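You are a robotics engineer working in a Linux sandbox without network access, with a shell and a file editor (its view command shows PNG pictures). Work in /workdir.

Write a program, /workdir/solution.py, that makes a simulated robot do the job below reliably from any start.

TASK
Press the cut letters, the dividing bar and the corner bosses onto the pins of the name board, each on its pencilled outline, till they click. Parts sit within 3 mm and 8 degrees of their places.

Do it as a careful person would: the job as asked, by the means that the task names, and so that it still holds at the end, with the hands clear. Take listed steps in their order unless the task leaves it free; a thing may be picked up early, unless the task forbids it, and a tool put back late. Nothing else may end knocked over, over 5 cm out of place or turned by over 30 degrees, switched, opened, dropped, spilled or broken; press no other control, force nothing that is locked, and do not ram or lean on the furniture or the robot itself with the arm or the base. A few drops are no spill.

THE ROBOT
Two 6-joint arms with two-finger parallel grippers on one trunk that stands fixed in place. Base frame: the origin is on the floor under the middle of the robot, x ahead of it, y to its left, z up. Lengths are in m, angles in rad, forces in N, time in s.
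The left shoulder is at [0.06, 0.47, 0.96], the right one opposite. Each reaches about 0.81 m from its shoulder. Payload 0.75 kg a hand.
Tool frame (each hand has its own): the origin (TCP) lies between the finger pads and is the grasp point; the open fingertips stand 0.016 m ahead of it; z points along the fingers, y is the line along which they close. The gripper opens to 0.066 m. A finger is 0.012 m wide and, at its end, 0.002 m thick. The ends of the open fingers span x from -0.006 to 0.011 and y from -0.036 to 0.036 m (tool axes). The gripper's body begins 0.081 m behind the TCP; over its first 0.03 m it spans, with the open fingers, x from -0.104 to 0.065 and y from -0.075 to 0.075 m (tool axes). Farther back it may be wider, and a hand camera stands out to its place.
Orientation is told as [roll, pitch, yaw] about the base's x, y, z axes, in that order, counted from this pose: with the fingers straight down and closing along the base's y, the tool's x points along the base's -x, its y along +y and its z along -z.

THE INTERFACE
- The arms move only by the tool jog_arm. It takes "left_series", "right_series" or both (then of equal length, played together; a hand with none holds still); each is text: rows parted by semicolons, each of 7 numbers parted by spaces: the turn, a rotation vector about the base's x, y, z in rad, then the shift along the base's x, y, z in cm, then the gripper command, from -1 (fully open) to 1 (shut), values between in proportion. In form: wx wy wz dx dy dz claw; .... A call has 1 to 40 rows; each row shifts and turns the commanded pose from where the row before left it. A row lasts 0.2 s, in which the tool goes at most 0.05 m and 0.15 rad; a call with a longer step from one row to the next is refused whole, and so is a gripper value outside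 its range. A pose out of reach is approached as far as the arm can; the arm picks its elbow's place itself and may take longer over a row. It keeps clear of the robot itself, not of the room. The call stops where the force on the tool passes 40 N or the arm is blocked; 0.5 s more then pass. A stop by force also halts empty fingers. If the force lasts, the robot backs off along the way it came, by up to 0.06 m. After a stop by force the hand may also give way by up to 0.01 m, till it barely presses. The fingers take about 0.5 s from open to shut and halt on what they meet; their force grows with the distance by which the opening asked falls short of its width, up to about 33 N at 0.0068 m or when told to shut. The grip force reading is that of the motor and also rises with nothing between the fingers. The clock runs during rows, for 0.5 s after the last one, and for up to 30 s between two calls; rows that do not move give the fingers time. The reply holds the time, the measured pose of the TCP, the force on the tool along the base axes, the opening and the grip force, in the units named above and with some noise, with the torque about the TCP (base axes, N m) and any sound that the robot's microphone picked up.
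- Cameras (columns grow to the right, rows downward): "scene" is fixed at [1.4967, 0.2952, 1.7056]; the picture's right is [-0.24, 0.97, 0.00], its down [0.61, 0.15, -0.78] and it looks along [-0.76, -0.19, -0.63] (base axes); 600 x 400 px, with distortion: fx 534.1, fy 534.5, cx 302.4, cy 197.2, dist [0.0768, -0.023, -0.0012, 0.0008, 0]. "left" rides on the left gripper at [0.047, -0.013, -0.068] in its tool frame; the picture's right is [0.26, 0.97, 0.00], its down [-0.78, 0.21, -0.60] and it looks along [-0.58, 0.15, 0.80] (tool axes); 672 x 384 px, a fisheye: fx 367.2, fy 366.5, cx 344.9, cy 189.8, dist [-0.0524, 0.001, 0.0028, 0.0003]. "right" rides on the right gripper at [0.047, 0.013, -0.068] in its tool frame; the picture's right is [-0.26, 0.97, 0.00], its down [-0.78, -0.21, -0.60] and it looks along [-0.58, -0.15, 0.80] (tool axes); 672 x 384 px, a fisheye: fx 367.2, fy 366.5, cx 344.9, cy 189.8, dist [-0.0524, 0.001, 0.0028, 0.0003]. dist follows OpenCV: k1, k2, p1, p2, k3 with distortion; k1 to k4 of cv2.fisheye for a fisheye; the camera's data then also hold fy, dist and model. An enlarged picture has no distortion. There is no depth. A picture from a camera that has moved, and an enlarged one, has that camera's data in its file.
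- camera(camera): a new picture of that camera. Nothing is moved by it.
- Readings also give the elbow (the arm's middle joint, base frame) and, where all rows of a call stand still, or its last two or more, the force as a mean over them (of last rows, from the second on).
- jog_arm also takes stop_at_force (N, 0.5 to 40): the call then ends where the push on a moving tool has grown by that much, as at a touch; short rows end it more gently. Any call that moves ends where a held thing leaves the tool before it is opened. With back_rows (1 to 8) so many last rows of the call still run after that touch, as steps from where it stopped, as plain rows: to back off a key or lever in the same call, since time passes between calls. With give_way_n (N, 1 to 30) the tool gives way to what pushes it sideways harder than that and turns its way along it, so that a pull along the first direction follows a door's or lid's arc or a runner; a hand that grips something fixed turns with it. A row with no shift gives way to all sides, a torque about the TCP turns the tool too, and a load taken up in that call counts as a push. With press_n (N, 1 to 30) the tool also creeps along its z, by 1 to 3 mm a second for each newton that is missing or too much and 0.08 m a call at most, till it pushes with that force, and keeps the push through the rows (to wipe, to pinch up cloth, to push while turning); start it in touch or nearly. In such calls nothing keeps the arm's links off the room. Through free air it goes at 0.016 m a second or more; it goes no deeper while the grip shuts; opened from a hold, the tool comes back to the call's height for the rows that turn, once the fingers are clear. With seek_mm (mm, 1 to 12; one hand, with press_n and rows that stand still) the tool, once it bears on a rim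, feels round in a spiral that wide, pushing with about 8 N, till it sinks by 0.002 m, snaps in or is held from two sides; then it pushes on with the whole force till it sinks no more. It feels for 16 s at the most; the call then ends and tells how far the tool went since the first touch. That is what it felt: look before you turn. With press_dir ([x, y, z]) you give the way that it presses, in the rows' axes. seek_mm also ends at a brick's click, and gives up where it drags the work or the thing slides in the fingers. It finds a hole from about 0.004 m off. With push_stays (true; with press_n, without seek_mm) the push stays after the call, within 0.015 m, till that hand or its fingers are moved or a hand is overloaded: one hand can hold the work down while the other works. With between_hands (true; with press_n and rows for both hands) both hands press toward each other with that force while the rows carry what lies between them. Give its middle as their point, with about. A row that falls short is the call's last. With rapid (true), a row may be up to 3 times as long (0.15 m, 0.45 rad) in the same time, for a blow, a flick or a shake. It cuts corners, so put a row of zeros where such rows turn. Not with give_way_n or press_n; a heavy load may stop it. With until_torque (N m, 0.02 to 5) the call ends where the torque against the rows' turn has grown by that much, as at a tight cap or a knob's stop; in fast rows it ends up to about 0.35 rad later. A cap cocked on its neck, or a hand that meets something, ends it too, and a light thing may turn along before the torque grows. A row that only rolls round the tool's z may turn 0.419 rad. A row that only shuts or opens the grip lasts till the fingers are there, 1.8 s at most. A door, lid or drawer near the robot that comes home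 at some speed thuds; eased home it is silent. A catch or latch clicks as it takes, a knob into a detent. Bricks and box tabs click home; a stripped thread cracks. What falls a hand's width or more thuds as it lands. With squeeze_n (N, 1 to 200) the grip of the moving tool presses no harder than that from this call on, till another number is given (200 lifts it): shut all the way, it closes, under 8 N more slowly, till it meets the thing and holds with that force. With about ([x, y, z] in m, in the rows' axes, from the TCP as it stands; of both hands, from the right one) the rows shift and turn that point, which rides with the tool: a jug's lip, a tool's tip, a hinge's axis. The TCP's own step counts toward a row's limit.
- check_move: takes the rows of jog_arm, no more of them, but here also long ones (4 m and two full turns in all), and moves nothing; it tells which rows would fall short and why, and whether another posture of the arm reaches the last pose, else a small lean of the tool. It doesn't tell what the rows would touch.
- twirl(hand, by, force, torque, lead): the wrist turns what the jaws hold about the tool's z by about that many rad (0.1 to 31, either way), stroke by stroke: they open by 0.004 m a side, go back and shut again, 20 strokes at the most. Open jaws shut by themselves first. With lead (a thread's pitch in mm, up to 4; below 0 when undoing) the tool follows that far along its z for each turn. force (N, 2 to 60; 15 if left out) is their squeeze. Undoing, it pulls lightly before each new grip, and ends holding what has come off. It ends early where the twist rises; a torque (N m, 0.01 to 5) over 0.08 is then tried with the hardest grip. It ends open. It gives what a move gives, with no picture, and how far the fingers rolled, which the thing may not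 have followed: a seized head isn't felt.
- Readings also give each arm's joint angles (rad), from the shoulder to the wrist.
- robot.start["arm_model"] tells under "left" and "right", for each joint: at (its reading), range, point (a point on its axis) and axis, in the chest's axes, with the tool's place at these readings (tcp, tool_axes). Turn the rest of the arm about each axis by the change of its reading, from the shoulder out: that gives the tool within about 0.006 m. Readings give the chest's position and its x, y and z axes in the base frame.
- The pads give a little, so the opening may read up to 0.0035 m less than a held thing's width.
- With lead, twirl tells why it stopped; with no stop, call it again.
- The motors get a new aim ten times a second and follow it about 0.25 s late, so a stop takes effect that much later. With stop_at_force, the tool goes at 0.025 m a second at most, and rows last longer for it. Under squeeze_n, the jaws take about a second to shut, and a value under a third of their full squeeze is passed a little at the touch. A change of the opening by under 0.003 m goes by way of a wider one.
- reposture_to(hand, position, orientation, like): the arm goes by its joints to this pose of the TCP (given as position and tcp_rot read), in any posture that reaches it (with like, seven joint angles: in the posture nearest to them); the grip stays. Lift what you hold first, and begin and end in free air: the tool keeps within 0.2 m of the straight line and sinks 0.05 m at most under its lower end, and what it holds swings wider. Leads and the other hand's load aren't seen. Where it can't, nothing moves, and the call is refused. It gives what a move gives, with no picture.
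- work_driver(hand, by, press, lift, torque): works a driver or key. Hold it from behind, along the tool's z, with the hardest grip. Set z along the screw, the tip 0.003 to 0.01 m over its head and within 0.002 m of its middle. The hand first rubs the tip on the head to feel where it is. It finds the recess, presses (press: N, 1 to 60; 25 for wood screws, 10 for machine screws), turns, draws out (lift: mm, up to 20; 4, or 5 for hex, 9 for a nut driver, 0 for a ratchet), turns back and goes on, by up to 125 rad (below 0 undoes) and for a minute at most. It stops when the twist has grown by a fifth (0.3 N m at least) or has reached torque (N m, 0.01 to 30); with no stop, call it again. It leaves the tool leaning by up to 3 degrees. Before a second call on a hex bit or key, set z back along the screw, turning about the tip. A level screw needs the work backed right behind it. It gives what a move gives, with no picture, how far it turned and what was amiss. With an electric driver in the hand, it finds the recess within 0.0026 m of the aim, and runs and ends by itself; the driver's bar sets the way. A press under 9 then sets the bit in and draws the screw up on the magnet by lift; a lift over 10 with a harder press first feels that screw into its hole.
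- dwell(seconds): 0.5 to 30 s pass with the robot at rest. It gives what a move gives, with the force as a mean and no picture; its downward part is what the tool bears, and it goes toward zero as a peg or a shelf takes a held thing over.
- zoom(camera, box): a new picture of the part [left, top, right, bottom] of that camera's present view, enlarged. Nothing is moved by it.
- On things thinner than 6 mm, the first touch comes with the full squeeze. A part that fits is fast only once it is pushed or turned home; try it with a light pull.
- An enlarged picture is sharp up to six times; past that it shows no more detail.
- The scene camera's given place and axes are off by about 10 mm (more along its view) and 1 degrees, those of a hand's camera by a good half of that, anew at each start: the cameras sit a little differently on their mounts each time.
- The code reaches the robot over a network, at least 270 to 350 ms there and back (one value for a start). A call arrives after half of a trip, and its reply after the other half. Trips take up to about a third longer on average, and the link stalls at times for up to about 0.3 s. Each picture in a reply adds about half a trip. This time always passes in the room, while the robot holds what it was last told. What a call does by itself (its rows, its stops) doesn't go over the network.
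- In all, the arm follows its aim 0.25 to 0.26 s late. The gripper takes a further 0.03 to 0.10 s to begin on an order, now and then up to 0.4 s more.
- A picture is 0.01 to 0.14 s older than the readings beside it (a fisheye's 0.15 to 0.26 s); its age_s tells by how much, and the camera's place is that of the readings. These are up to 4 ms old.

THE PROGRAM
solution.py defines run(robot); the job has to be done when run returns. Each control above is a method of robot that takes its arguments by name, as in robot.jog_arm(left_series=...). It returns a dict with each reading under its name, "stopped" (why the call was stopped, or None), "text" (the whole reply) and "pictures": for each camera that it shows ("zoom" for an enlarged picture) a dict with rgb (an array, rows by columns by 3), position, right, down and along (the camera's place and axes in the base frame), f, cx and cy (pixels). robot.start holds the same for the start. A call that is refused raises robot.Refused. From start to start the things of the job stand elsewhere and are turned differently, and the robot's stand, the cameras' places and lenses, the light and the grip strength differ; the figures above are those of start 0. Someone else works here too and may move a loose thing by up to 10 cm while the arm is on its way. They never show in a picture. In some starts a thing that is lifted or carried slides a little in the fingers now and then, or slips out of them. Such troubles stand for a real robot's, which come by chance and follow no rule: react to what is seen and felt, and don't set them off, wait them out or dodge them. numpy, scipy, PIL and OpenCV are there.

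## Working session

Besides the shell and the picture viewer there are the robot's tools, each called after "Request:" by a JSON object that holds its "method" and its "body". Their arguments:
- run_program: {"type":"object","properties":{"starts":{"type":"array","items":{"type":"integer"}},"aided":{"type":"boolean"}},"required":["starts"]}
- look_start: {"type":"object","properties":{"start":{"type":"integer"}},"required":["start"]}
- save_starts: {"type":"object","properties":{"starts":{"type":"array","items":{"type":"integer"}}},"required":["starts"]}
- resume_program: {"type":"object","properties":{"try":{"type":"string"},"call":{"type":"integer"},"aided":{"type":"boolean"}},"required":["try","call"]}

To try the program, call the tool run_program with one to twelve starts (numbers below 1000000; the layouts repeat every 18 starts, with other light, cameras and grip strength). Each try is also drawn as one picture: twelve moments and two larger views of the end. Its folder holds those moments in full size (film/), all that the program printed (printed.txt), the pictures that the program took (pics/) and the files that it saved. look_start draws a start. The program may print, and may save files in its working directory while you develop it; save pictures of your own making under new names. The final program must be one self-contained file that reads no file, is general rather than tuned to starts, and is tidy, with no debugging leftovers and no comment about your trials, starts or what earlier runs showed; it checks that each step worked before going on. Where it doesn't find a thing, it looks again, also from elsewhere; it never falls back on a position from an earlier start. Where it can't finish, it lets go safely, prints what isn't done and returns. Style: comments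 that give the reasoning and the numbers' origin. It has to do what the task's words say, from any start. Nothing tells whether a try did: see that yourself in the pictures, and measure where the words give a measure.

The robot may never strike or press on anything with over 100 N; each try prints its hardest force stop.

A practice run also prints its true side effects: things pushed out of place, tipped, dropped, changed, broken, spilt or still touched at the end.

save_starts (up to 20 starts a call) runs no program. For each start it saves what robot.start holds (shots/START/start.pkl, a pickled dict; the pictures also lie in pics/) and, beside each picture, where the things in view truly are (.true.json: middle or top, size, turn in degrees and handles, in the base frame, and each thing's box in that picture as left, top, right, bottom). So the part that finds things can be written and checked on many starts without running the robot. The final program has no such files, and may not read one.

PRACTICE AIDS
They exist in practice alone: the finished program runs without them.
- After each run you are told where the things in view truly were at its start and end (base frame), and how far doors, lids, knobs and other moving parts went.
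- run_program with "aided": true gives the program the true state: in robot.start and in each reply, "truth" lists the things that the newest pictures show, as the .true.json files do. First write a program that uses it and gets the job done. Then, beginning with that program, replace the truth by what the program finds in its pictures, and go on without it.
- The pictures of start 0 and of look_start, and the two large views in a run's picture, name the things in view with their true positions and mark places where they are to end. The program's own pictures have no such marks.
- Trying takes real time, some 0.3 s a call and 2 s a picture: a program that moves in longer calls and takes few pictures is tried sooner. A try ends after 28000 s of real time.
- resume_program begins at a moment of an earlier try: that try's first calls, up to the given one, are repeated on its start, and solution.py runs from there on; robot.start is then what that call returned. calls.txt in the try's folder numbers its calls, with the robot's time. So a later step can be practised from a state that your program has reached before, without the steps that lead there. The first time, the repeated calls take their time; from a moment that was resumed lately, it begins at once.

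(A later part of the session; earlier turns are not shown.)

```bash
cd /workdir; cat src/80_hand.py
```

```text
# ---------------------------------------------------------------------------------------------
# What one hand does: look, take, carry, lay down and press on.
# ---------------------------------------------------------------------------------------------

LOOK_HEIGHT = 40 * MM       # over a part; it is then in view between the open fingers
CARRY_HEIGHT = 46 * MM      # over the table: 17 mm above a seated boss, and a short way to fall
ENGAGED = 6.5 * MM          # a part that has sunk to this height has its pins 3 mm deep in its holes
MOST_PRESS = 20             # N; letters click at about 4 N and bosses at 10 N; more slides in the fingers
MOST_PUSH = 32              # N, with the fingertips; the robot stops at 40 N


def misfit(shape, goal, pose):
    """How far a part's worst hole is beside its pin, and how high its holes are over the board."""
    holes = carry(inverse(goal) @ pose, shape.holes) - shape.holes
    return np.linalg.norm(holes[:, :2], axis=1).max(), holes[:, 2]


class Hand:
    """An arm with its camera. `held` is the pose of the part in its fingers, in the tool frame."""

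    def __init__(self, arm, bench):
        self.arm, self.bench, self.survey = arm, bench, bench.survey
        self.part = self.held = self.grip = None

    def tool(self):
        return self.survey.tool(self.arm)

    def joints_for(self, pose):
        return self.survey.joints_for(self.arm, pose)

    # ---- Looking

    def look(self, wide=False):
        """An enlarged picture: 64 degrees across, or 100 to take in the bar."""
        reply = enlarge(self.arm.robot, self.arm.name, (0, -0.05), 1.2 if wide else 0.62)
        picture = Picture(reply['pictures']['zoom'])
        self.arm.listen(reply)
        self.arm.refine(picture.told @ inverse(self.arm.mount))
        self.cover_fingers(picture)
        return picture

    def cover_fingers(self, picture):
        picture.blind[:] = 0
        for side in (-1, 1):
            corners = finger_corners(self.arm.opening - MM, side, 70 * MM)
            picture.cover(carry(inverse(self.survey.mount(self.arm)), corners))

    def see_fingers(self, picture):
        """Where the fingers are in the picture tells how the camera is mounted."""
        def view(state):
            return inverse(self.survey.mount(self.arm, state))

        def model(pose):
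            return finger_edges(self.arm.opening, inverse(pose)[:3, 3])

        guess, prior = self.survey.expect(view, spread(0.1 * DEG, 0.15 * MM))
        picture.blind[:] = 0
        result = max((search(picture, model, guess, prior, 9 * MM, 3 * MM, start=guess @ level(0, 0, z))
                      for z in (-6 * MM, 0, 6 * MM)), key=lambda one: one.found)
        self.cover_fingers(picture)
        if result.share < 0.85:     # three of the four long edges can be matched from a wrong place
            return False
        self.survey.learn(view, prior, result)
        self.cover_fingers(picture)
        return True

    def see_board(self, picture, in_front=()):
        """The board's pose by this picture. A right fit finds over half of the edges, a wrong one a quarter."""
        def view(state):
            return inverse(self.survey.camera(self.arm, state)) @ self.survey.board(state)

        model = board_model(list(self.bench.seated.values()), in_front)
        guess, prior = self.survey.expect(view, spread(0.12 * DEG, 0.4 * MM))
        result = fit(picture, model, guess, prior, (3, 2, 1, 0.5, 0.25))
        if result.share < 0.5:
            prior = prior + spread([0.2 * DEG, 0.2 * DEG, 2 * DEG], [10 * MM, 10 * MM, MM])
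            wider = search(picture, model, guess, prior, 32 * MM, 7 * MM, (-4 * DEG, 0, 4 * DEG))
            if wider.found > 1.2 * result.found and wider.share > 0.42:
                self.survey.loosen_board(10 * MM, 2 * DEG)
                result = wider
            guess, prior = self.survey.expect(view, spread(0.12 * DEG, 0.4 * MM))
            result = fit(picture, model, guess, prior, (1, 0.5, 0.25), result.pose)
        if result.share < 0.42 or result.found < 40:
            raise Trouble(f'the {self.arm.name} camera shows no board where it was')
        self.survey.learn(view, prior, result)
        return self.survey.camera(self.arm) @ result.pose

    def see_lying(self, picture, shape, pose):
        """Where a part lies that should be near this pose. Its depth also calibrates the arm."""
        table = self.survey.table()

        def view(state):
            return inverse(self.survey.camera(self.arm, state)) @ shifted(pose, (self.survey.table(state) - table) * UP)

        guess, prior = self.survey.expect(view, spread(0.12 * DEG, 0.4 * MM))
        prior = prior + lying_spread(shape, pose[2, 3] > table + 6 * MM, 5 * DEG)
        result = search(picture, shape.model, guess, prior, 18 * MM, 6 * MM, (0, -6 * DEG, 6 * DEG))
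        if result.share < 0.45:
            raise Trouble(f'the {self.arm.name} camera shows no {shape.name} where it was')
        if shape is not BOSS:
            self.survey.learn(view, prior, result)
            found = self.survey.camera(self.arm) @ result.pose
            return found if tilt_of(found) > 2.5 * DEG else level(*found[:3, 3], yaw_of(found))
        # A boss's size tells little of its depth, so follow the line of sight down to where it stands.
        camera = self.survey.camera(self.arm)
        ray = carry(camera @ result.pose, 10 * MM * UP) - camera[:3, 3]
        middle = camera[:3, 3] + ray * (pose[2, 3] + 10 * MM - camera[2, 3]) / ray[2]
        return level(*middle[:2], pose[2, 3], yaw_of(pose))

    def see_held(self, picture):
        """Measure anew how the part sits in the fingers; it may have slid in them."""
        shape, mount = self.part.shape, self.survey.mount(self.arm)
        guess = inverse(mount) @ (self.held if shape.kind == RED else between_pads(self.held, self.grip))
        # A boss's size gives its height to a millimetre only; the arm knew it better in taking it.
        prior = part_spread(shape, 1.5 * DEG, [2 * MM, 2 * MM, 0.4 * MM if shape is BOSS else 2 * MM])
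        result = fit(picture, shape.model, guess, prior, (2, 1, 0.5, 0.5, 0.25))
        if result.share < 0.5:
            wider = search(picture, shape.model, guess, part_spread(shape, 8 * DEG, 5 * MM), 8 * MM, 4 * MM)
            result = max(result, wider, key=lambda one: one.found)
        if result.share < 0.35:
            raise Trouble(f'the {self.arm.name} camera shows no {shape.name} in the fingers')
        self.held = mount @ result.pose
        return result

    def see_bar(self, pose, cov):
        """Refine the bar's pose in the board's frame with the scene camera, which sees it from the side.

        The hand's camera shows how the bar lies sideways, but not its ends, and its height only roughly.
        """
        board = inverse(self.survey.scene_camera) @ self.survey.board()
        x, y, depth = (board @ pose)[:3, 3]
        reply = enlarge(self.arm.robot, 'scene', (x / depth, y / depth), 130 * MM / depth)
        picture = Picture(reply['pictures']['zoom'])
        model = board_model(list(self.bench.seated.values()), [Part(BAR, board @ pose)])
        board = fit(picture, model, board, spread(0.2 * DEG, 3 * MM), (3, 2, 1, 0.5))
        # The first fit's errors are about four times what its covariance says.
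        prior = np.linalg.inv(np.linalg.inv(16 * cov) + np.linalg.inv(part_spread(BAR, 1.0, 1.0)))
        guess = board.pose @ pose
        bar = max((fit(picture, BAR.model, guess, prior, (3, 2, 1, 0.5, 0.5), guess @ level(x * MM, 0))
                   for x in (0, -8, 8, -16, 16)), key=lambda one: one.found)
        return inverse(board.pose) @ bar.pose if min(board.share, bar.share) > 0.3 else pose

    def relate(self, picture, shape, result):
        """The poses of the board and of a part fitted in the same picture, so the arm's errors drop out."""
        board = self.see_board(picture, [Part(shape, result.pose)])
        pose = self.survey.camera(self.arm) @ result.pose
        return board, board @ self.see_bar(inverse(board) @ pose, result.cov) if shape is BAR else pose

    def measure(self, home):
        """Measure how the part is held, and tell where it has to go."""
        picture = self.look()
        board, pose = self.relate(picture, self.part.shape, self.see_held(picture))
        self.held = inverse(self.tool()) @ pose
        return board @ home

    # ---- Moving

    def travel(self, joints):
        """Move the empty hand, well above all that lies under its way."""
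        corners = carry_all(self.survey.tool(self.arm, joints=self.arm.route(joints)), HAND_CORNERS)
        tallest = lookup(widened(self.bench.obstacles(), 20 * MM), corners).max()
        self.arm.travel(joints, self.survey.table() + max(tallest, 35 * MM) + 35 * MM)

    def park(self):
        for _ in range(3):
            if np.abs(self.arm.joints - self.arm.parked).max() > 0.1:
                with contextlib.suppress(Trouble):
                    self.travel(self.arm.parked)

    def rise(self, height):
        self.arm.glide(self.joints_for(shifted(self.tool(), height * UP)))

    def settle_at(self, pose, tries):
        joints = self.joints_for(pose)
        if joints[2] < LOWEST[2] or abs(joints[5] - self.arm.joints[5]) > 1:
            raise Trouble(f'the {self.arm.name} arm is badly placed for the next move')
        self.arm.settle(joints, tries)
        return pose[:3, 3] - self.tool()[:3, 3]

    def view_board(self, sideways, lean, opening, depth):
        """Look down on the board, at a point this far in from its edges on the arm's side."""
        board, shoulder = self.survey.board(), SHOULDER[self.arm.name]
        spot = np.clip(carry(inverse(board), shoulder)[:2], depth - BOARD_HALF, BOARD_HALF - depth)
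        way = (carry(board, np.r_[spot, 0]) - shoulder) * (1, 1, 0)
        rotation = leaning(np.arctan2(way[1], way[0]) - SENSE[self.arm.name] * sideways, lean)
        for share in np.arange(1, 0.5, -0.02):
            joints = self.joints_for(frame(rotation, (*(shoulder + share * way)[:2], board[2, 3] + 80 * MM)))
            if joints[2] > 0.7:
                break
        self.arm.set_opening(opening)
        self.travel(joints)
        return self.look()

    def calibrate(self):
        """Views with the wrist turned different ways tell the joints' offsets apart."""
        fingers = boards = 0
        for view in ((0.5, 30 * DEG, 40 * MM, 80 * MM), (-0.7, 38 * DEG, 20 * MM, 50 * MM),
                     (1.5, 20 * DEG, 56 * MM, 50 * MM), (-0.4, 38 * DEG, 30 * MM, 95 * MM),
                     (0.9, 38 * DEG, 50 * MM, 30 * MM), (-1.3, 25 * DEG, 40 * MM, 30 * MM)):
            try:
                picture = self.view_board(*view)
                fingers += self.see_fingers(picture)
                if fingers:
                    self.see_board(picture)
                    boards += 1
            except Trouble as trouble:
                print(f'Looking from elsewhere: {trouble}.')
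            if fingers >= 2 and boards >= 3:
                return
        raise Trouble(f'the {self.arm.name} arm could not be calibrated')

    # ---- Taking and carrying

    def approach(self, leg):
        """Go over the part and find it again from close by."""
        shape = leg.part.shape
        self.arm.set_opening(FULL_OPENING)
        self.travel(self.joints_for(shifted(leg.start @ leg.grip, LOOK_HEIGHT * UP)))
        leg.part.pose = leg.start = self.see_lying(self.look(shape is BAR), shape, leg.start)

    def take(self, leg):
        shape, arm = leg.part.shape, self.arm
        arm.set_opening(leg.width + ROOM_TO_TAKE)
        self.settle_at(shifted(leg.start @ leg.grip, 17 * MM * UP), 3)
        for _ in range(4):      # each move scatters by a millimetre or two
            short = self.settle_at(leg.start @ leg.grip, 2)
            if np.linalg.norm(short) < 2 * MM:
                break
        if short[2] < -3 * MM or np.linalg.norm(short[:2]) > 3.5 * MM:
            raise Trouble(f'the fingers did not get down beside the {shape.name}')
        arm.open_to(0)
        if not -3.5 * MM < arm.opening - leg.width < 1.5 * MM:      # the pads give a little
            raise Trouble(f'the fingers did not shut to the width of the {shape.name}')
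        self.part, self.grip = leg.part, leg.grip
        self.held = between_pads(inverse(self.tool()) @ leg.start, leg.grip)
        self.bench.loose.remove(leg.part)

    def check_hold(self):
        if self.arm.opening < 4 * MM:
            raise Trouble(f'the {self.part.shape.name} has left the fingers')

    def carry_to(self, goal, height):
        """Bring the part to this height over the goal, no higher on the way than is needed."""
        start, end = self.tool(), goal @ inverse(self.held)
        lift = self.survey.table() + CARRY_HEIGHT - np.array([(start @ self.held)[2, 3], goal[2, 3]])
        path = swing(self.arm.name, shifted(start, lift[0] * UP), shifted(end, lift[1] * UP),
                     self.held[:3, 3], self.bench.hub(self.arm))
        points = carry_all(path, np.vstack([carry(self.held, self.part.shape.corners[::5]), BODY_POINTS]))
        below = lookup(widened(self.bench.heights(), 8 * MM), points) + self.survey.table()
        joints = self.joints_for(shifted(path, max((below + 15 * MM - points[..., 2]).max(), 0) * UP))
        if np.abs(np.diff(np.vstack([self.arm.joints, joints]), axis=0)).max() > 0.8:
            raise Trouble(f'the {self.arm.name} arm has no smooth way to carry the {self.part.shape.name}')
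        self.arm.glide(joints[0], 10 * MM)
        self.check_hold()
        self.arm.follow(joints[1:])
        self.check_hold()
        self.settle_at(shifted(end, height * UP), 1)

    def lay_down(self, goal):
        """Set the part down till it bears on what is below, and let go."""
        self.settle_at(shifted(goal, 8 * MM * UP) @ inverse(self.held), 3)
        short = self.settle_at(shifted(goal, -MM * UP) @ inverse(self.held), 2)[2]
        if short < -7 * MM:
            raise Trouble(f'the {self.part.shape.name} met something above its spot')
        self.part.pose = shifted(self.tool() @ self.held, (goal - self.tool() @ self.held)[2, 3] * UP)
        self.bench.loose.append(self.part)
        self.release()

    def put_back(self, spot):
        """After trouble: lay down what is still held where it came from, open the fingers and rise."""
        if self.part and self.arm.opening > 4 * MM:
            try:
                self.carry_to(spot, 24 * MM)
                self.lay_down(spot)
                return
            except Trouble as trouble:
                print(f'Letting go where it is: {trouble}.')
        with contextlib.suppress(Trouble):
            self.release()

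    def release(self):
        """Open just enough to clear the part, not its neighbours, and draw back upwards."""
        self.part = self.held = None
        self.arm.open_to(self.arm.opening + ROOM_TO_LEAVE + MM)
        self.rise(LOOK_HEIGHT)

    # ---- Pressing on

    def slopes(self, pose):
        """How a frame that rides with the tool turns and shifts, in its own axes, with each joint."""
        near = self.survey.tool(self.arm, joints=self.arm.joints + 1e-5 * np.eye(6)) @ inverse(self.tool())
        return np.column_stack([change_between(pose, move @ pose) / 1e-5 for move in near])

    def creep(self, goal, drop):
        """One small step towards the spot over the goal, and downwards by `drop`.

        Steps over 1.2 mm would shake the joints. The shoulder only ever goes down: turned round,
        it would stick for 20 mm of command and let the other joints pull the part aside.
        """
        lever, slopes = self.part.shape.lever, self.slopes(self.tool() @ self.held)
        wanted = np.r_[-change_between(goal, self.tool() @ self.held)[:5], -drop]
        weights = 1 / np.r_[np.full(2, min(DEG, 0.8 * MM / lever)), 0.2 * MM / lever, np.array([0.2, 0.2, 0.3]) * MM]
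        for shoulder in (1, 0):
            weighted = slopes * weights[:, None] * [1, shoulder, 1, 1, 1, 1]
            step = np.linalg.solve(weighted.T @ weighted + np.eye(6) / 0.01 ** 2, weighted.T @ (wanted * weights))
            if step[1] >= 0:
                break
        size = np.linalg.norm((slopes @ step).reshape(2, 3), axis=1) / (0.006, 1.2 * MM)
        self.arm.play([self.arm.aim + step / max(*size, 1)])
        self.check_hold()

    def line_up(self, home):
        """Bring the holes over the pins, 2 mm above their tips."""
        shape = self.part.shape
        goal = self.measure(home)
        self.settle_at(shifted(goal, 22 * MM * UP) @ inverse(self.held), 3)
        self.settle_at(shifted(goal, 16 * MM * UP) @ inverse(self.held), 1)
        for _ in range(3):
            for _ in range(14):
                beside, heights = misfit(shape, goal, self.tool() @ self.held)
                if beside < 0.4 * MM and heights.min() < PIN_HEIGHT + 2.5 * MM:
                    break
                self.creep(goal, np.clip(heights.min() - PIN_HEIGHT - 2 * MM, 0, 0.9 * MM))
            goal = self.measure(home)
            if misfit(shape, goal, self.tool() @ self.held)[0] < 0.8 * MM:
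                break
        return goal

    def thread_on(self, home):
        """Lower the part onto its pins; tell whether they are in its holes.

        A hole finds its pin from 0.7 mm off. Where the part rests on the tips instead, it is
        measured again and then led round in a ring under a light touch.
        """
        shape, goal = self.part.shape, self.line_up(home)
        free = np.mean([self.arm.force[2], 2.5])        # friction reads as 2 to 3 N on the way down
        for x, y in [(0, 0), (0, 0), *ellipse(0.9 * MM, 0.9 * MM, 6)]:
            aim, bearing = goal @ level(x, y), 0
            for _ in range(20):
                beside, heights = misfit(shape, aim, self.tool() @ self.held)
                touching = self.arm.force[2] > free + 3
                bearing += touching
                if heights.min() < 2.5 * MM or bearing > (2 if beside < 0.3 * MM else 7):
                    break
                at_tips = heights.min() > PIN_HEIGHT - MM and beside > 0.45 * MM
                self.creep(aim, 0 if touching else 0.3 * MM if at_tips else 0.9 * MM)
            if (x, y) == (0, 0) or heights.max() < ENGAGED + MM:
                self.survey.loosen_board(0.5 * MM, 0.2 * DEG)
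                goal = self.measure(home)
                beside, heights = misfit(shape, goal, self.tool() @ self.held)
                if heights.max() < ENGAGED and beside < 1.5 * MM:
                    return True
                if heights.min() < ENGAGED and beside > 2.5 * MM:       # down beside the pins
                    return False
        return False

    def press(self, point, most):
        """Push straight down at this point, harder and harder up to `most` N, till it clicks.

        The joints act as springs, so each is given the extra angle that its share of the force needs.
        """
        arm = self.arm
        clicks, aim, per_newton = arm.clicks, arm.aim, -self.slopes(level(*point))[5] / Arm.STIFFNESS
        self.survey.loosen_board(MM, 0.5 * DEG)
        for force in range(2, most + 1, 2):
            arm.play([aim + force * per_newton])
            if arm.clicks > clicks or arm.force[2] > most:
                break
        for share in (0.6, 0.3):
            arm.play([aim + share * force * per_newton])

    def push_on(self, part):
        """Push on top of a part that is on its pins, with the fingertips over each hole in turn."""
        shape, rotation, clicks = part.shape, self.tool()[:3, :3], self.arm.clicks
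        spots = carry(part.pose, shape.holes * (0.6 if shape is BAR else 1) + shape.height * UP)
        self.arm.set_opening(5 * MM)
        for spot in 2 * sorted(spots, key=lambda spot: -spot[2]):
            tool = frame(rotation, spot - rotation @ FINGER_TIP[0])
            if self.arm.clicks == clicks and posture_cost(self.joints_for(tool), False) < NO_GOOD:
                for height in (30 * MM, 14 * MM, 6 * MM):
                    self.settle_at(shifted(tool, height * UP), 2)
                self.arm.glide(self.joints_for(shifted(tool, -MM * UP)), 3 * MM)
                self.press(spot, MOST_PUSH)
                self.rise(30 * MM)

    def inspect(self, part, home):
        """Look at a part that lies near its place, and tell its misfit."""
        shape = part.shape
        self.arm.open_to(FULL_OPENING)
        picture = self.look()
        result = fit(picture, shape.model, inverse(self.survey.camera(self.arm)) @ part.pose,
                     part_spread(shape, 2 * DEG, 3 * MM), (3, 2, 1, 0.5, 0.25))
        if result.share < 0.35:
            raise Trouble(f'the {self.arm.name} camera shows no {shape.name} on its outline')
        board, part.pose = self.relate(picture, shape, result)
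        return misfit(shape, board @ home, part.pose)
```

```bash
cd /workdir; cat src/90_job.py; cat src/50_survey.py src/60_grips.py
```

```text
# ---------------------------------------------------------------------------------------------
# The job.
# ---------------------------------------------------------------------------------------------

class Job:
    MOST_TROUBLES = 6       # with one shape, before it is given up

    def __init__(self, robot):
        self.robot, self.survey = robot, Survey(camera_pose(robot.start['pictures']['scene']))
        self.bench = Bench(self.survey, [Arm(robot, name) for name in SENSE])
        self.hands = {arm: Hand(arm, self.bench) for arm in self.bench.arms}
        self.first_seen = None          # the board's pose at the outset, in the scene camera's frame
        self.clicked = set()            # the places at which a click was heard
        self.troubles = dict.fromkeys(SHAPES.values(), 0)

    def use(self, arm):
        """The hand of this arm, with the other one out of the way."""
        for other, hand in self.hands.items():
            if other is not arm:
                hand.park()
        return self.hands[arm]

    def missing(self):
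        """The shapes of parts that are neither seated nor known to lie anywhere."""
        shapes = [shape for index, (shape, _) in enumerate(PLACES) if index not in self.bench.seated]
        for part in self.bench.loose:
            shapes.remove(part.shape)
        return shapes

    # ---- Finding the board and the parts

    def scene(self, whole_bench):
        """A sharp scene picture with the arms out of the way, and the board's pose in that camera."""
        for hand in self.hands.values():
            hand.park()
        for _ in range(3):
            plain = self.robot.camera(camera='scene')['pictures']['scene']
            guesses = board_guesses(straighten(plain, plain['f'], *field_of(plain))[0], self.survey.scene_camera)[:2]
            if whole_bench:
                guesses.insert(0, self.survey.board())
                spots = grid_points(20 * MM, self.survey.table()).reshape(-1, 3)
                reach = np.min([np.linalg.norm(spots - shoulder, axis=1) for shoulder in SHOULDER.values()], 0)
                spots = spots[(reach < 0.81) & (spots[:, 0] > 0.22)]
            elif guesses:
                spots = np.vstack([carry(guess, BOARD_EDGES[::20, :3] * 1.1) for guess in guesses])
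            else:
                continue
            picture = sharp_scene(self.robot, plain, spots)
            seen = find_board(picture, self.survey.scene_camera, guesses, list(self.bench.seated.values()))
            if seen is not None:
                return picture, seen
        raise Trouble('the scene camera shows no board')

    def prepare(self):
        for arm in self.hands:
            arm.take_up_again()     # the first command isn't quite the pose that is read
            arm.travel(arm.parked, arm.told[2, 3] - 30 * MM)
        self.measure_all()

    def measure_all(self):
        """Find the board, and bring both arms and the scene camera into agreement about it."""
        for _ in range(3):
            _, before = self.scene(False)
            board = self.survey.scene_camera @ before
            self.survey.forget()
            self.survey.state[Survey.BOARD] = *board[:3, 3], yaw_of(board)
            self.survey.loosen_board(15 * MM, 1.5 * DEG, 12 * MM)
            try:
                for arm in self.hands:
                    self.use(arm).calibrate()
                picture, seen = self.scene(True)
                if np.linalg.norm(change_between(before, seen)[3:5]) < 3 * MM:
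                    self.survey.scene_camera = self.survey.board() @ inverse(seen)
                    self.first_seen = seen if self.first_seen is None else self.first_seen
                    return self.take_stock(picture, seen)
            except Trouble as trouble:
                print(f'Looking for the board again: {trouble}.')
        raise Trouble('the board could not be measured')

    def take_stock(self, picture, seen):
        """Find all parts that aren't seated, and what else stands about."""
        bench, board = self.bench, self.survey.scene_camera @ seen
        if np.linalg.norm((board - self.survey.board())[:2, 3]) > 5 * MM or abs(
                wrap(yaw_of(board) - yaw_of(self.survey.board()))) > 1.5 * DEG:
            self.survey.move_board(board, 4 * MM, DEG)
        board = self.survey.board()
        bench.loose = []
        bench.loose = find_parts(picture, self.survey.scene_camera, board, self.missing(), bench.seated_parts())
        self.look_around()
        parts = bench.loose + bench.seated_parts()
        paint(bench.table_top, [hull_of(np.vstack([board_outline(board)] + [part.outlines()[0] for part in parts]))], 1)
        bench.clutter = map_clutter(picture, self.survey.scene_camera, board, parts, bench.table_top)

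    def look_around(self):
        """Look for missing parts with the hands' cameras, from high over the bench.

        The hands stay between the shoulders' lines, since furniture may stand at the table's ends.
        """
        for arm, bearing, radius in itertools.product(self.hands, (0.05, 0.7), (0.42, 0.58)):
            if all(self.troubles[shape] >= self.MOST_TROUBLES for shape in self.missing()):
                return
            hand, heading = self.use(arm), SENSE[arm.name] * bearing
            spot = SHOULDER[arm.name][:2] + radius * np.array([np.cos(heading), np.sin(heading)])
            pose = frame(leaning(heading - SENSE[arm.name] * 0.5, 30 * DEG), (*spot, self.survey.table() + 0.17))
            arm.set_opening(FULL_OPENING)
            with contextlib.suppress(Trouble):
                hand.travel(hand.joints_for(pose))
                self.bench.loose += find_parts(hand.look(True), self.survey.camera(arm), self.survey.board(),
                                               self.missing(), self.bench.loose + self.bench.seated_parts())

    # ---- One part

    @contextlib.contextmanager
    def listening(self, hand, place):
        """A click that comes meanwhile is that of this place."""
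        clicks = hand.arm.clicks
        try:
            yield
        finally:
            if hand.arm.clicks > clicks:
                self.clicked.add(place)
                hand.part = None        # it is fast now and must not be lifted again

    def place_under(self, part):
        """The free place that a part lies at or close to, and that place's pose on the board; else None."""
        for place, turn in itertools.product(self.bench.free_places(part.shape), part.shape.turns):
            home = PLACES[place][1] @ level(0, 0, 0, turn)
            if misfit(part.shape, self.survey.board() @ home, part.pose)[0] < 6 * MM:
                return place, home
        return None

    def confirm(self, hand, part, place, home):
        """Tell whether a part that lies at this place is on its pins, and if so see it pressed home."""
        beside, heights = hand.inspect(part, home)
        if place not in self.clicked:
            if beside > 2 * MM or heights.max() > ENGAGED + MM:
                return False
            with self.listening(hand, place):
                hand.push_on(part)
            beside, heights = hand.inspect(part, home)
        # A click may have gone unheard: after the full push, one that lies flat on the board counts too.
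        if beside > 3 * MM or heights.mean() > (3.5 if place in self.clicked else 1) * MM:
            raise Trouble(f'the {part.shape.name} lies {beside / MM:.1f} mm beside its pins and '
                          f'{heights.mean() / MM:.1f} mm high')
        self.bench.loose = [other for other in self.bench.loose if other is not part]
        self.bench.seated[place] = Part(part.shape, home)
        self.troubles[part.shape] = 0
        return True

    def seat(self, hand, part, place, home):
        """Thread the held part onto its pins and press it home."""
        hand.carry_to(self.survey.board() @ home, 24 * MM)
        clicks = hand.arm.clicks
        with self.listening(hand, place):
            for _ in range(2):
                if hand.thread_on(home) or hand.arm.clicks > clicks:
                    break
                hand.rise(14 * MM)
            else:
                raise Trouble(f'the {part.shape.name} did not go onto its pins')
            if hand.arm.clicks == clicks:
                hand.press(carry(hand.tool(), PINCH), MOST_PRESS)
            if hand.arm.clicks > clicks and part.shape is not BOSS:
                self.draw_nearer(hand, place)
            hand.release()
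        part.pose = self.survey.board() @ home
        if not self.confirm(hand, part, place, home):
            raise Trouble(f'the {part.shape.name} is not on its pins')

    def draw_nearer(self, hand, done):
        """Where far places are barely in reach, slide the board by the part that has just clicked."""
        start, board = hand.tool(), self.survey.board()
        places = [place for index, place in enumerate(PLACES) if index not in (done, *self.bench.seated)]
        slid = (board - self.survey.scene_camera @ self.first_seen)[:3, 3] * (1, 1, 0)
        shift = self.bench.best_slide(places, slid, start[:3, 3])
        if shift is not None:
            hand.arm.glide(hand.joints_for(shifted(start, shift - MM * UP)), 3 * MM)
            self.survey.move_board(shifted(board, (hand.tool() - start)[:3, 3]), 3 * MM, 2 * DEG)

    def carry_out(self, leg):
        hand = self.use(leg.arm)
        hand.approach(leg)
        under = self.place_under(leg.part)
        if under and self.confirm(hand, leg.part, *under):
            return
        hand.take(leg)
        if leg.place is not None:
            self.seat(hand, leg.part, leg.place, leg.goal)
            return
        goal = self.survey.board() @ leg.goal
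        hand.carry_to(goal, 24 * MM)
        if over_board(self.survey.board(), goal[:3, 3]):
            goal = hand.measure(leg.goal)
        else:
            hand.see_held(hand.look())
        hand.lay_down(goal)

    def attempt(self, leg):
        """Carry out one leg and tell whether that worked; if not, leave the hand empty and clear."""
        try:
            self.carry_out(leg)
            return True
        except Trouble as trouble:
            print(f'Trying again: {trouble}.')
            self.troubles[leg.part.shape] += 1
            self.bench.failed.append(leg)
            self.hands[leg.arm].put_back(leg.start)
            return False

    # ---- All parts

    def doubt_popped(self):
        """After a pop that no click has made up for, the parts around it count as loose again."""
        bench = self.bench
        pops = [arm.pops.pop() for arm in self.hands for _ in range(len(arm.pops))]
        if sum(arm.clicks for arm in self.hands) < len(bench.seated):
            for place, part in zip(list(bench.seated), bench.seated_parts()):
                corners = carry(part.pose, part.shape.outline[:, :3])
                if any(np.linalg.norm(corners - pop, axis=1).min() < 60 * MM for pop in pops):
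                    del bench.seated[place]
                    self.clicked.discard(place)
                    bench.loose.append(part)

    def finish(self, kinds):
        """Seat all parts of these kinds. After any trouble, things are found anew and planned anew."""
        setbacks = 0
        for _ in range(80):
            self.doubt_popped()
            shapes = [shape for shape, count in self.troubles.items()
                      if shape.kind in kinds and count < self.MOST_TROUBLES and self.bench.free_places(shape)]
            if not shapes:
                return
            parts = [part for part in self.bench.loose if part.shape in shapes]
            leg = self.bench.next_leg(parts) if parts else None
            if leg is None or leg.cost > NO_GOOD:
                print('Looking again: a part is missing or out of reach.')
                for shape in shapes:
                    self.troubles[shape] += 2
            elif self.attempt(leg):
                setbacks = 0
                continue
            setbacks += 1
            if setbacks % 3 == 0:       # so many in a row suggest that an arm is measured wrongly
                self.measure_all()
            else:
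                self.take_stock(*self.scene(True))

    def report(self):
        left = [shape.name for index, (shape, _) in enumerate(PLACES) if index not in self.bench.seated]
        print(f'Not pressed on: {", ".join(left)}.' if left else 'All 13 parts are pressed on.')


def run(robot):
    job = Job(robot)
    try:
        job.prepare()
        for kinds in ({RED}, {RED, BLUE}, {RED, BLUE, BRASS}):      # letters, bar, bosses, as the task names them
            job.finish(kinds)
    except (Trouble, robot.Refused) as trouble:
        print(f'Giving up: {trouble}.')
    for hand in job.hands.values():
        try:
            if hand.part:
                hand.release()
            hand.park()
        except (Trouble, robot.Refused) as trouble:
            print(f'The {hand.arm.name} arm is not parked: {trouble}.')
    job.report()
# ---------------------------------------------------------------------------------------------
# Calibration. The joints read a few degrees wrong and the cameras sit a little off, but these
# errors stay the same for a whole start, so every view of the board refines them.
# ---------------------------------------------------------------------------------------------

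# A finger's corners (mm) in the tool frame, y counted outwards from the pad; from its silhouette.
FINGER_TIP = np.array([(x, y, 16) for x in (-3.9, 6.1) for y in (0.1, 1.7)]) * MM
FINGER_TAPER = (np.array([(x, y, -14) for x in (-14.4, 12.0) for y in (3.0, 15.1)]) * MM
                - FINGER_TIP) / (30 * MM)


def finger_corners(opening, side, length):
    corners = np.vstack([FINGER_TIP, FINGER_TIP + FINGER_TAPER * length])
    return (corners + (0, opening / 2, 0)) * (1, side, 1)


def finger_edges(opening, eye):
    edges = np.vstack([silhouette(finger_corners(opening, side, 30 * MM), eye, FINGER)
                       for side in (-1, 1)])
    return edges[edges[:, 2] > -12 * MM]


class Survey:
    """A Kalman filter over each arm's joint offsets, camera mount and base, and the board's place."""
    JOINTS = {'left': slice(0, 6), 'right': slice(18, 24)}
    MOUNTS = {'left': slice(6, 12), 'right': slice(24, 30)}
    BASES = {'left': slice(12, 18), 'right': slice(30, 36)}
    BOARD = slice(36, 40)       # x, y, z and yaw

    def __init__(self, scene_camera):
        self.scene_camera = scene_camera
        self.forget()

    def forget(self):
        """Begin anew. The hand lies 2 to 6 degrees and some millimetres from where it is read."""
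        joints = [0.025, 0.01, 0.01, 0.05, 0.04, 0.05]
        mount = [0.6 * DEG] * 3 + [4 * MM] * 3
        base = [0.005, 0.005, 0.001, 6 * MM, 6 * MM, 3 * MM]
        self.state = np.zeros(40)
        self.cov = np.diag(np.array((joints + mount + base) * 2 + [0] * 4) ** 2)

    def board(self, state=None):
        return level(*(self.state if state is None else state)[self.BOARD])

    def table(self, state=None):
        return self.board(state)[2, 3] - BOARD_THICKNESS

    def loosen_board(self, shift, turn, height=0.0):
        """The board lies loose: allow for its having been moved by about this much."""
        self.cov[self.BOARD, self.BOARD] += np.diag([shift, shift, height, turn]) ** 2

    def move_board(self, pose, shift, turn):
        """The board has been slid to this pose, give or take the shift and turn."""
        self.state[self.BOARD] = *pose[:2, 3], self.board()[2, 3], yaw_of(pose)
        self.loosen_board(shift, turn)

    def mount(self, arm, state=None):
        return arm.mount @ nudge((self.state if state is None else state)[self.MOUNTS[arm.name]])

    def base(self, arm, state=None):
        shoulder = frame(position=SHOULDER[arm.name])
        change = (self.state if state is None else state)[self.BASES[arm.name]]
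        return shoulder @ nudge(change) @ inverse(shoulder)

    def tool(self, arm, state=None, joints=None):
        """Where the tool truly is when the joints read like this (or as they do now)."""
        offsets = (self.state if state is None else state)[self.JOINTS[arm.name]]
        return self.base(arm, state) @ forward(arm.name, (arm.joints if joints is None else joints) + offsets)

    def joints_for(self, arm, pose):
        return backward(arm.name, inverse(self.base(arm)) @ pose) - self.state[self.JOINTS[arm.name]]

    def camera(self, arm, state=None):
        return self.tool(arm, state) @ self.mount(arm, state)

    def slope(self, view):
        pose = view(self.state)
        return pose, np.column_stack([change_between(pose, view(self.state + step)) / 1e-5
                                      for step in np.eye(len(self.state)) * 1e-5])

    def expect(self, view, noise):
        """Pose and covariance of view(state), a thing's pose in a camera with this noise."""
        pose, slope = self.slope(view)
        into_thing = adjoint(inverse(pose))
        return pose, slope @ self.cov @ slope.T + into_thing @ noise @ into_thing.T

    def learn(self, view, prior, result):
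        """Take in a fit that was made with the prior from expect, or with a wider one."""
        _, slope = self.slope(view)
        gain = self.cov @ slope.T @ np.linalg.inv(prior)
        state = self.state
        for _ in range(3):
            state = self.state + gain @ (change_between(view(state), result.pose)
                                         + slope @ (state - self.state))
        self.state, self.cov = state, self.cov - gain @ (prior - result.cov) @ gain.T


# ---------------------------------------------------------------------------------------------
# Where a part can be pinched.
# ---------------------------------------------------------------------------------------------

PINCH = np.array([1.1, 0, 13.5]) * MM       # the middle of the fingertips, in the tool frame


def find_pinches(shape):
    """Rows of x, y, heading, width and flaw; the fingers close across the heading.

    A pinch is good where the two fingertips meet the walls squarely and opposite each other, so
    that closing doesn't turn the part, and near the middle, so that pressing doesn't tip it.
    """
    if shape is BAR:    # anywhere between its holes, though the far one gets harder to aim
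        return np.array([(x * MM, 0, 0, 12 * MM, (x / 35) ** 2) for x in (-50, -25, 0, 25, 50)])
    points, tangents = shape.outline[:, :2], shape.outline[:, 3:5]
    middle, rows = shape.holes[:, :2].mean(0), []
    for heading in np.arange(0, 360 / len(shape.turns), 5) * DEG:
        axes = about(2, heading)[:2, :2]
        along, across = (points @ axes).T
        best = None
        for offset in middle @ axes[:, 0] + np.arange(-16, 17) * MM:
            strip = np.flatnonzero(np.abs(along - offset) < 4 * MM)
            swept = (along > offset - 14 * MM) & (along < offset + 7 * MM)
            if len(strip) < 4:
                continue
            ends = strip[[across[strip].argmin(), across[strip].argmax()]]
            width = np.diff(across[ends])[0]
            skew = np.abs(tangents[ends] @ axes[:, 1]).max()
            # The finger above the tip stands back by 0.1 mm a mm; more of the part must not stick out.
            beyond = (np.abs(across - across[ends].mean()) - width / 2
                      - 0.1 * np.maximum(offset - along - 4 * MM, 0))[swept].max()
            flats = [along[strip][np.abs(across[strip] - across[end]) < 0.1 * MM] for end in ends]
            apart = max(flats[0].min() - flats[1].max(), flats[1].min() - flats[0].max(), 0)
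            off_middle = abs(offset - middle @ axes[:, 0])
            flaw = (skew / 0.25) ** 2 + (apart / width / 0.12) ** 2 + (off_middle / (12 * MM)) ** 2 \
                + (max(beyond, 0) / (0.5 * MM)) ** 2
            if 10 * MM < width < 54 * MM and flaw < 3 and (best is None or flaw < best[-1]):
                best = (*(axes @ (offset, across[ends].mean())), heading, width, flaw)
        if best:
            rows.append(best)
    return np.array(rows)


def grip_pose(pinch, lean):
    """The tool's pose in the part's frame. At 7.5 mm the fingertips stay 2 to 4 mm off the ground."""
    rotation = leaning(pinch[2], lean)
    return frame(rotation, np.r_[pinch[:2], 7.5 * MM] - rotation @ PINCH)


def between_pads(held, grip):
    """The nearest pose, in the tool frame, that shut fingers allow: they centre and square the part."""
    pinch = frame(position=PINCH)
    free = change_between(pinch, held @ grip @ pinch) * (0, 1, 0, 1, 0, 1)
    return pinch @ nudge(free) @ inverse(grip @ pinch)


class Grips:
    """All the ways to hold a shape. The hand leans to reach farther; at 44 degrees its bracket
    would come down to the height of the fingers."""
    LEANS = np.array([10, 17, 24, 30, 35, 39]) * DEG

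    def __init__(self, shape):
        rows = list(itertools.product(find_pinches(shape), self.LEANS))
        self.poses = np.array([grip_pose(*row) for row in rows])
        self.widths = np.array([pinch[3] for pinch, _ in rows])
        self.flaws = np.array([pinch[4] + abs(lean - 28 * DEG) / (30 * DEG) for pinch, lean in rows])


GRIPS = {shape: Grips(shape) for shape in SHAPES.values()}

# Points all over a finger's lower end, as rows of x, y, z and the share of the way from its pad to
# its back; and points along the underside of the hand's body.
FINGER_POINTS = np.array([(*np.array([(1 - u) * (1 - v), (1 - u) * v, u * (1 - v), u * v])
                           @ (FINGER_TIP + FINGER_TAPER * length * MM), v)
                          for length in (0, 5, 10, 16, 24) for u in np.linspace(0, 1, 4) for v in (0, 0.5, 1)])
BODY_POINTS = np.array([(x, y * half, z) for y in np.linspace(-1, 1, 7) for x, half, z in (
    (-104, 40, -102), (-70, 57, -92), (-35, 75, -81), (15, 75, -81), (65, 75, -81))]) * MM


def finger_sweep(openings, further):
    """For each opening, points (tool frame) in the space that the fingers sweep in opening further."""
    one = FINGER_POINTS[:, :3] + (openings[:, None] + further * FINGER_POINTS[:, 3])[..., None] * (0, 0.5, 0)
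    return np.concatenate([one, one * (1, -1, 1)], -2)
```

```bash
cd /workdir/dev; cat x_probe.py; cat p6.py; ls ../runs | tail -5; ls ../runs/*024* | head; cat ed.py; cat build.py
```

```text
def run(robot):
    np.set_printoptions(suppress=True, linewidth=220, precision=3)
    job = Job(robot)
    for arm in job.hands:
        arm.take_up_again(); arm.travel(arm.parked, arm.told[2, 3] - 30 * MM)
    arm = job.bench.arms[0]
    def show(tag): print(tag, 'q', arm.joints, 'lag', np.round((arm.joints - arm.aim) * 1e3), 'z %.3f' % arm.told[2, 3], 'F', arm.force, [k for k in arm.reply if 'reach' in k])
    for base in ([0.502, 1.10, 0.682, 0.68, 0.763, 2.055], [-0.2, 1.10, 0.60, 0.68, 0.763, 2.055][:0] or [0.95, 1.1, 0.55, 0.68, 0.763, 2.055]):
        q = np.array(base)
        arm.travel(q, 0.82); show('there')
        try:
            for s in np.arange(1.12, 1.225, 0.012):
                q[1] = s
                arm.play([q - arm.sag + (0, 0.02, 0, 0, 0, 0)]); show('%.3f' % s)
        except Trouble as e:
            print(e); show('stop')
        robot.camera(camera='scene')
        q[1] = 0.95; arm.glide(q)
import pickle,sys,time
from sol import *
np.set_printoptions(suppress=True,linewidth=200,precision=2)
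class A:
    def __init__(s,n):s.name=n

for n in eval(sys.argv[1]):
    B,F,H,_,top=pickle.load(open('maps/map%d.pkl'%n,'rb'));t0=time.time()
    sv=Survey(None);sv.state[sv.BOARD]=*B[:3,3],yaw_of(B);b=Bench(sv,[A('left'),A('right')])
    b.loose=[Part(SHAPES[k],p) for k,p in F];b.clutter=np.float32(H);b.table_top=np.float32(top);o='';slid=np.zeros(3)
    depth=ndimage.distance_transform_edt(top)-ndimage.distance_transform_edt(1-b.table_top)
    for kind in (RED,BLUE,BRASS):
        for it in range(30):
            parts=[p for p in b.loose if p.shape.kind==kind]
            if not parts:break
            leg=b.next_leg(parts);sh=leg.part.shape
            if leg.cost>NO_GOOD:o+=' FAIL:'+sh.name;b.loose.remove(leg.part);continue
            a,z=leg.start@leg.grip,sv.board()@leg.goal@leg.grip;a[2,3]=z[2,3]=.786
            path=swing(leg.arm.name,a,z,inverse(leg.grip)[:3,3],b.hub(leg.arm));assert np.allclose(path[0],a) and np.allclose(path[-1],z,atol=1e-6)
            q=sv.joints_for(leg.arm,path);d=lookup(depth,(path@inverse(leg.grip))[:,:3,3])
            x=''
            if d.min()<min(d[0],d[-1],15)-3:x+='{out %.0f}'%d.min()
            if np.abs(np.diff(q,axis=0)).max()>.25 or (q<LOWEST).any() or (q>HIGHEST).any():x+='{jump %.2f}'%np.abs(np.diff(q,axis=0)).max()
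            if max(tilt_of(p@inverse(leg.grip)) for p in path)>.05:x+="{tilt %.0f}"%(max(tilt_of(p@inverse(leg.grip)) for p in path)/DEG)
            if len(path)>45:x+='{n%d}'%len(path)
            if leg.place is None:
                leg.part.pose=sv.board()@leg.goal;o+=' %s:%s>%.0f%s'%(leg.arm.name[0],sh.name,leg.cost,'TBL'[round(leg.goal[2,3]/.012)+1])+x
            else:
                q=sv.joints_for(leg.arm,sv.board()@leg.goal@leg.grip)
                b.loose.remove(leg.part);b.seated[leg.place]=Part(sh,leg.goal);o+=' %s:%s=%.0f'%(leg.arm.name[0],sh.name,leg.cost)+('(e%.1f)'%q[2] if q[2]<1.05 else '')+x
                if kind!=BRASS:
                    s=b.best_slide([p for i,p in enumerate(PLACES) if i not in b.seated],slid,(sv.board()@leg.goal@leg.grip)[:3,3])
                    if s is not None:slid+=s;sv.move_board(shifted(sv.board(),s),0,0);o+=' SLIDE%s'%(s[:2]*1e3)
    print(n,o,'%.0fs'%(time.time()-t0),flush=True)
023_start40
023_start42
023_start43
023_start46
024_start46
calls.txt
film
film.png
pics
printed.txt
solution.py
def sub(path, old, new, count=1):
    s=open(path).read()
    assert s.count(old)>=1, (path, old[:60])
    assert count!=1 or s.count(old)==1, (path, 'multi', old[:60])
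    open(path,'w').write(s.replace(old,new))
def between(path, a, b, new):
    s=open(path).read()
    assert s.count(a)==1,(path,a,s.count(a))
    i=s.index(a); j=s.index(b,i) if b else len(s)
    open(path,'w').write(s[:i]+new+s[j:])
F,S,V,M,N,A,U,G,P,H,J=['/workdir/src/'+n for n in '10_frames.py 20_shapes.py.in 30_vision.py 33_map.py 35_finding.py 40_arm.py 50_survey.py 60_grips.py 70_planning.py 80_hand.py 90_job.py'.split()]
import glob,sys,os
os.chdir(os.path.dirname(os.path.abspath(__file__)))
open('../src/20_shapes.py','w').write(open('../src/20_shapes.py.in').read().replace('@LETTERS@',open('letters.txt').read()))
s=''.join(open(f).read() for f in sorted(glob.glob('../src/*.py')))
open('sol.py','w').write(s)
if len(sys.argv)>1:
    open('../solution.py','w').write((s+''.join(open(f).read() for f in sys.argv[1:] if f!='final')).rstrip()+'\n')
```

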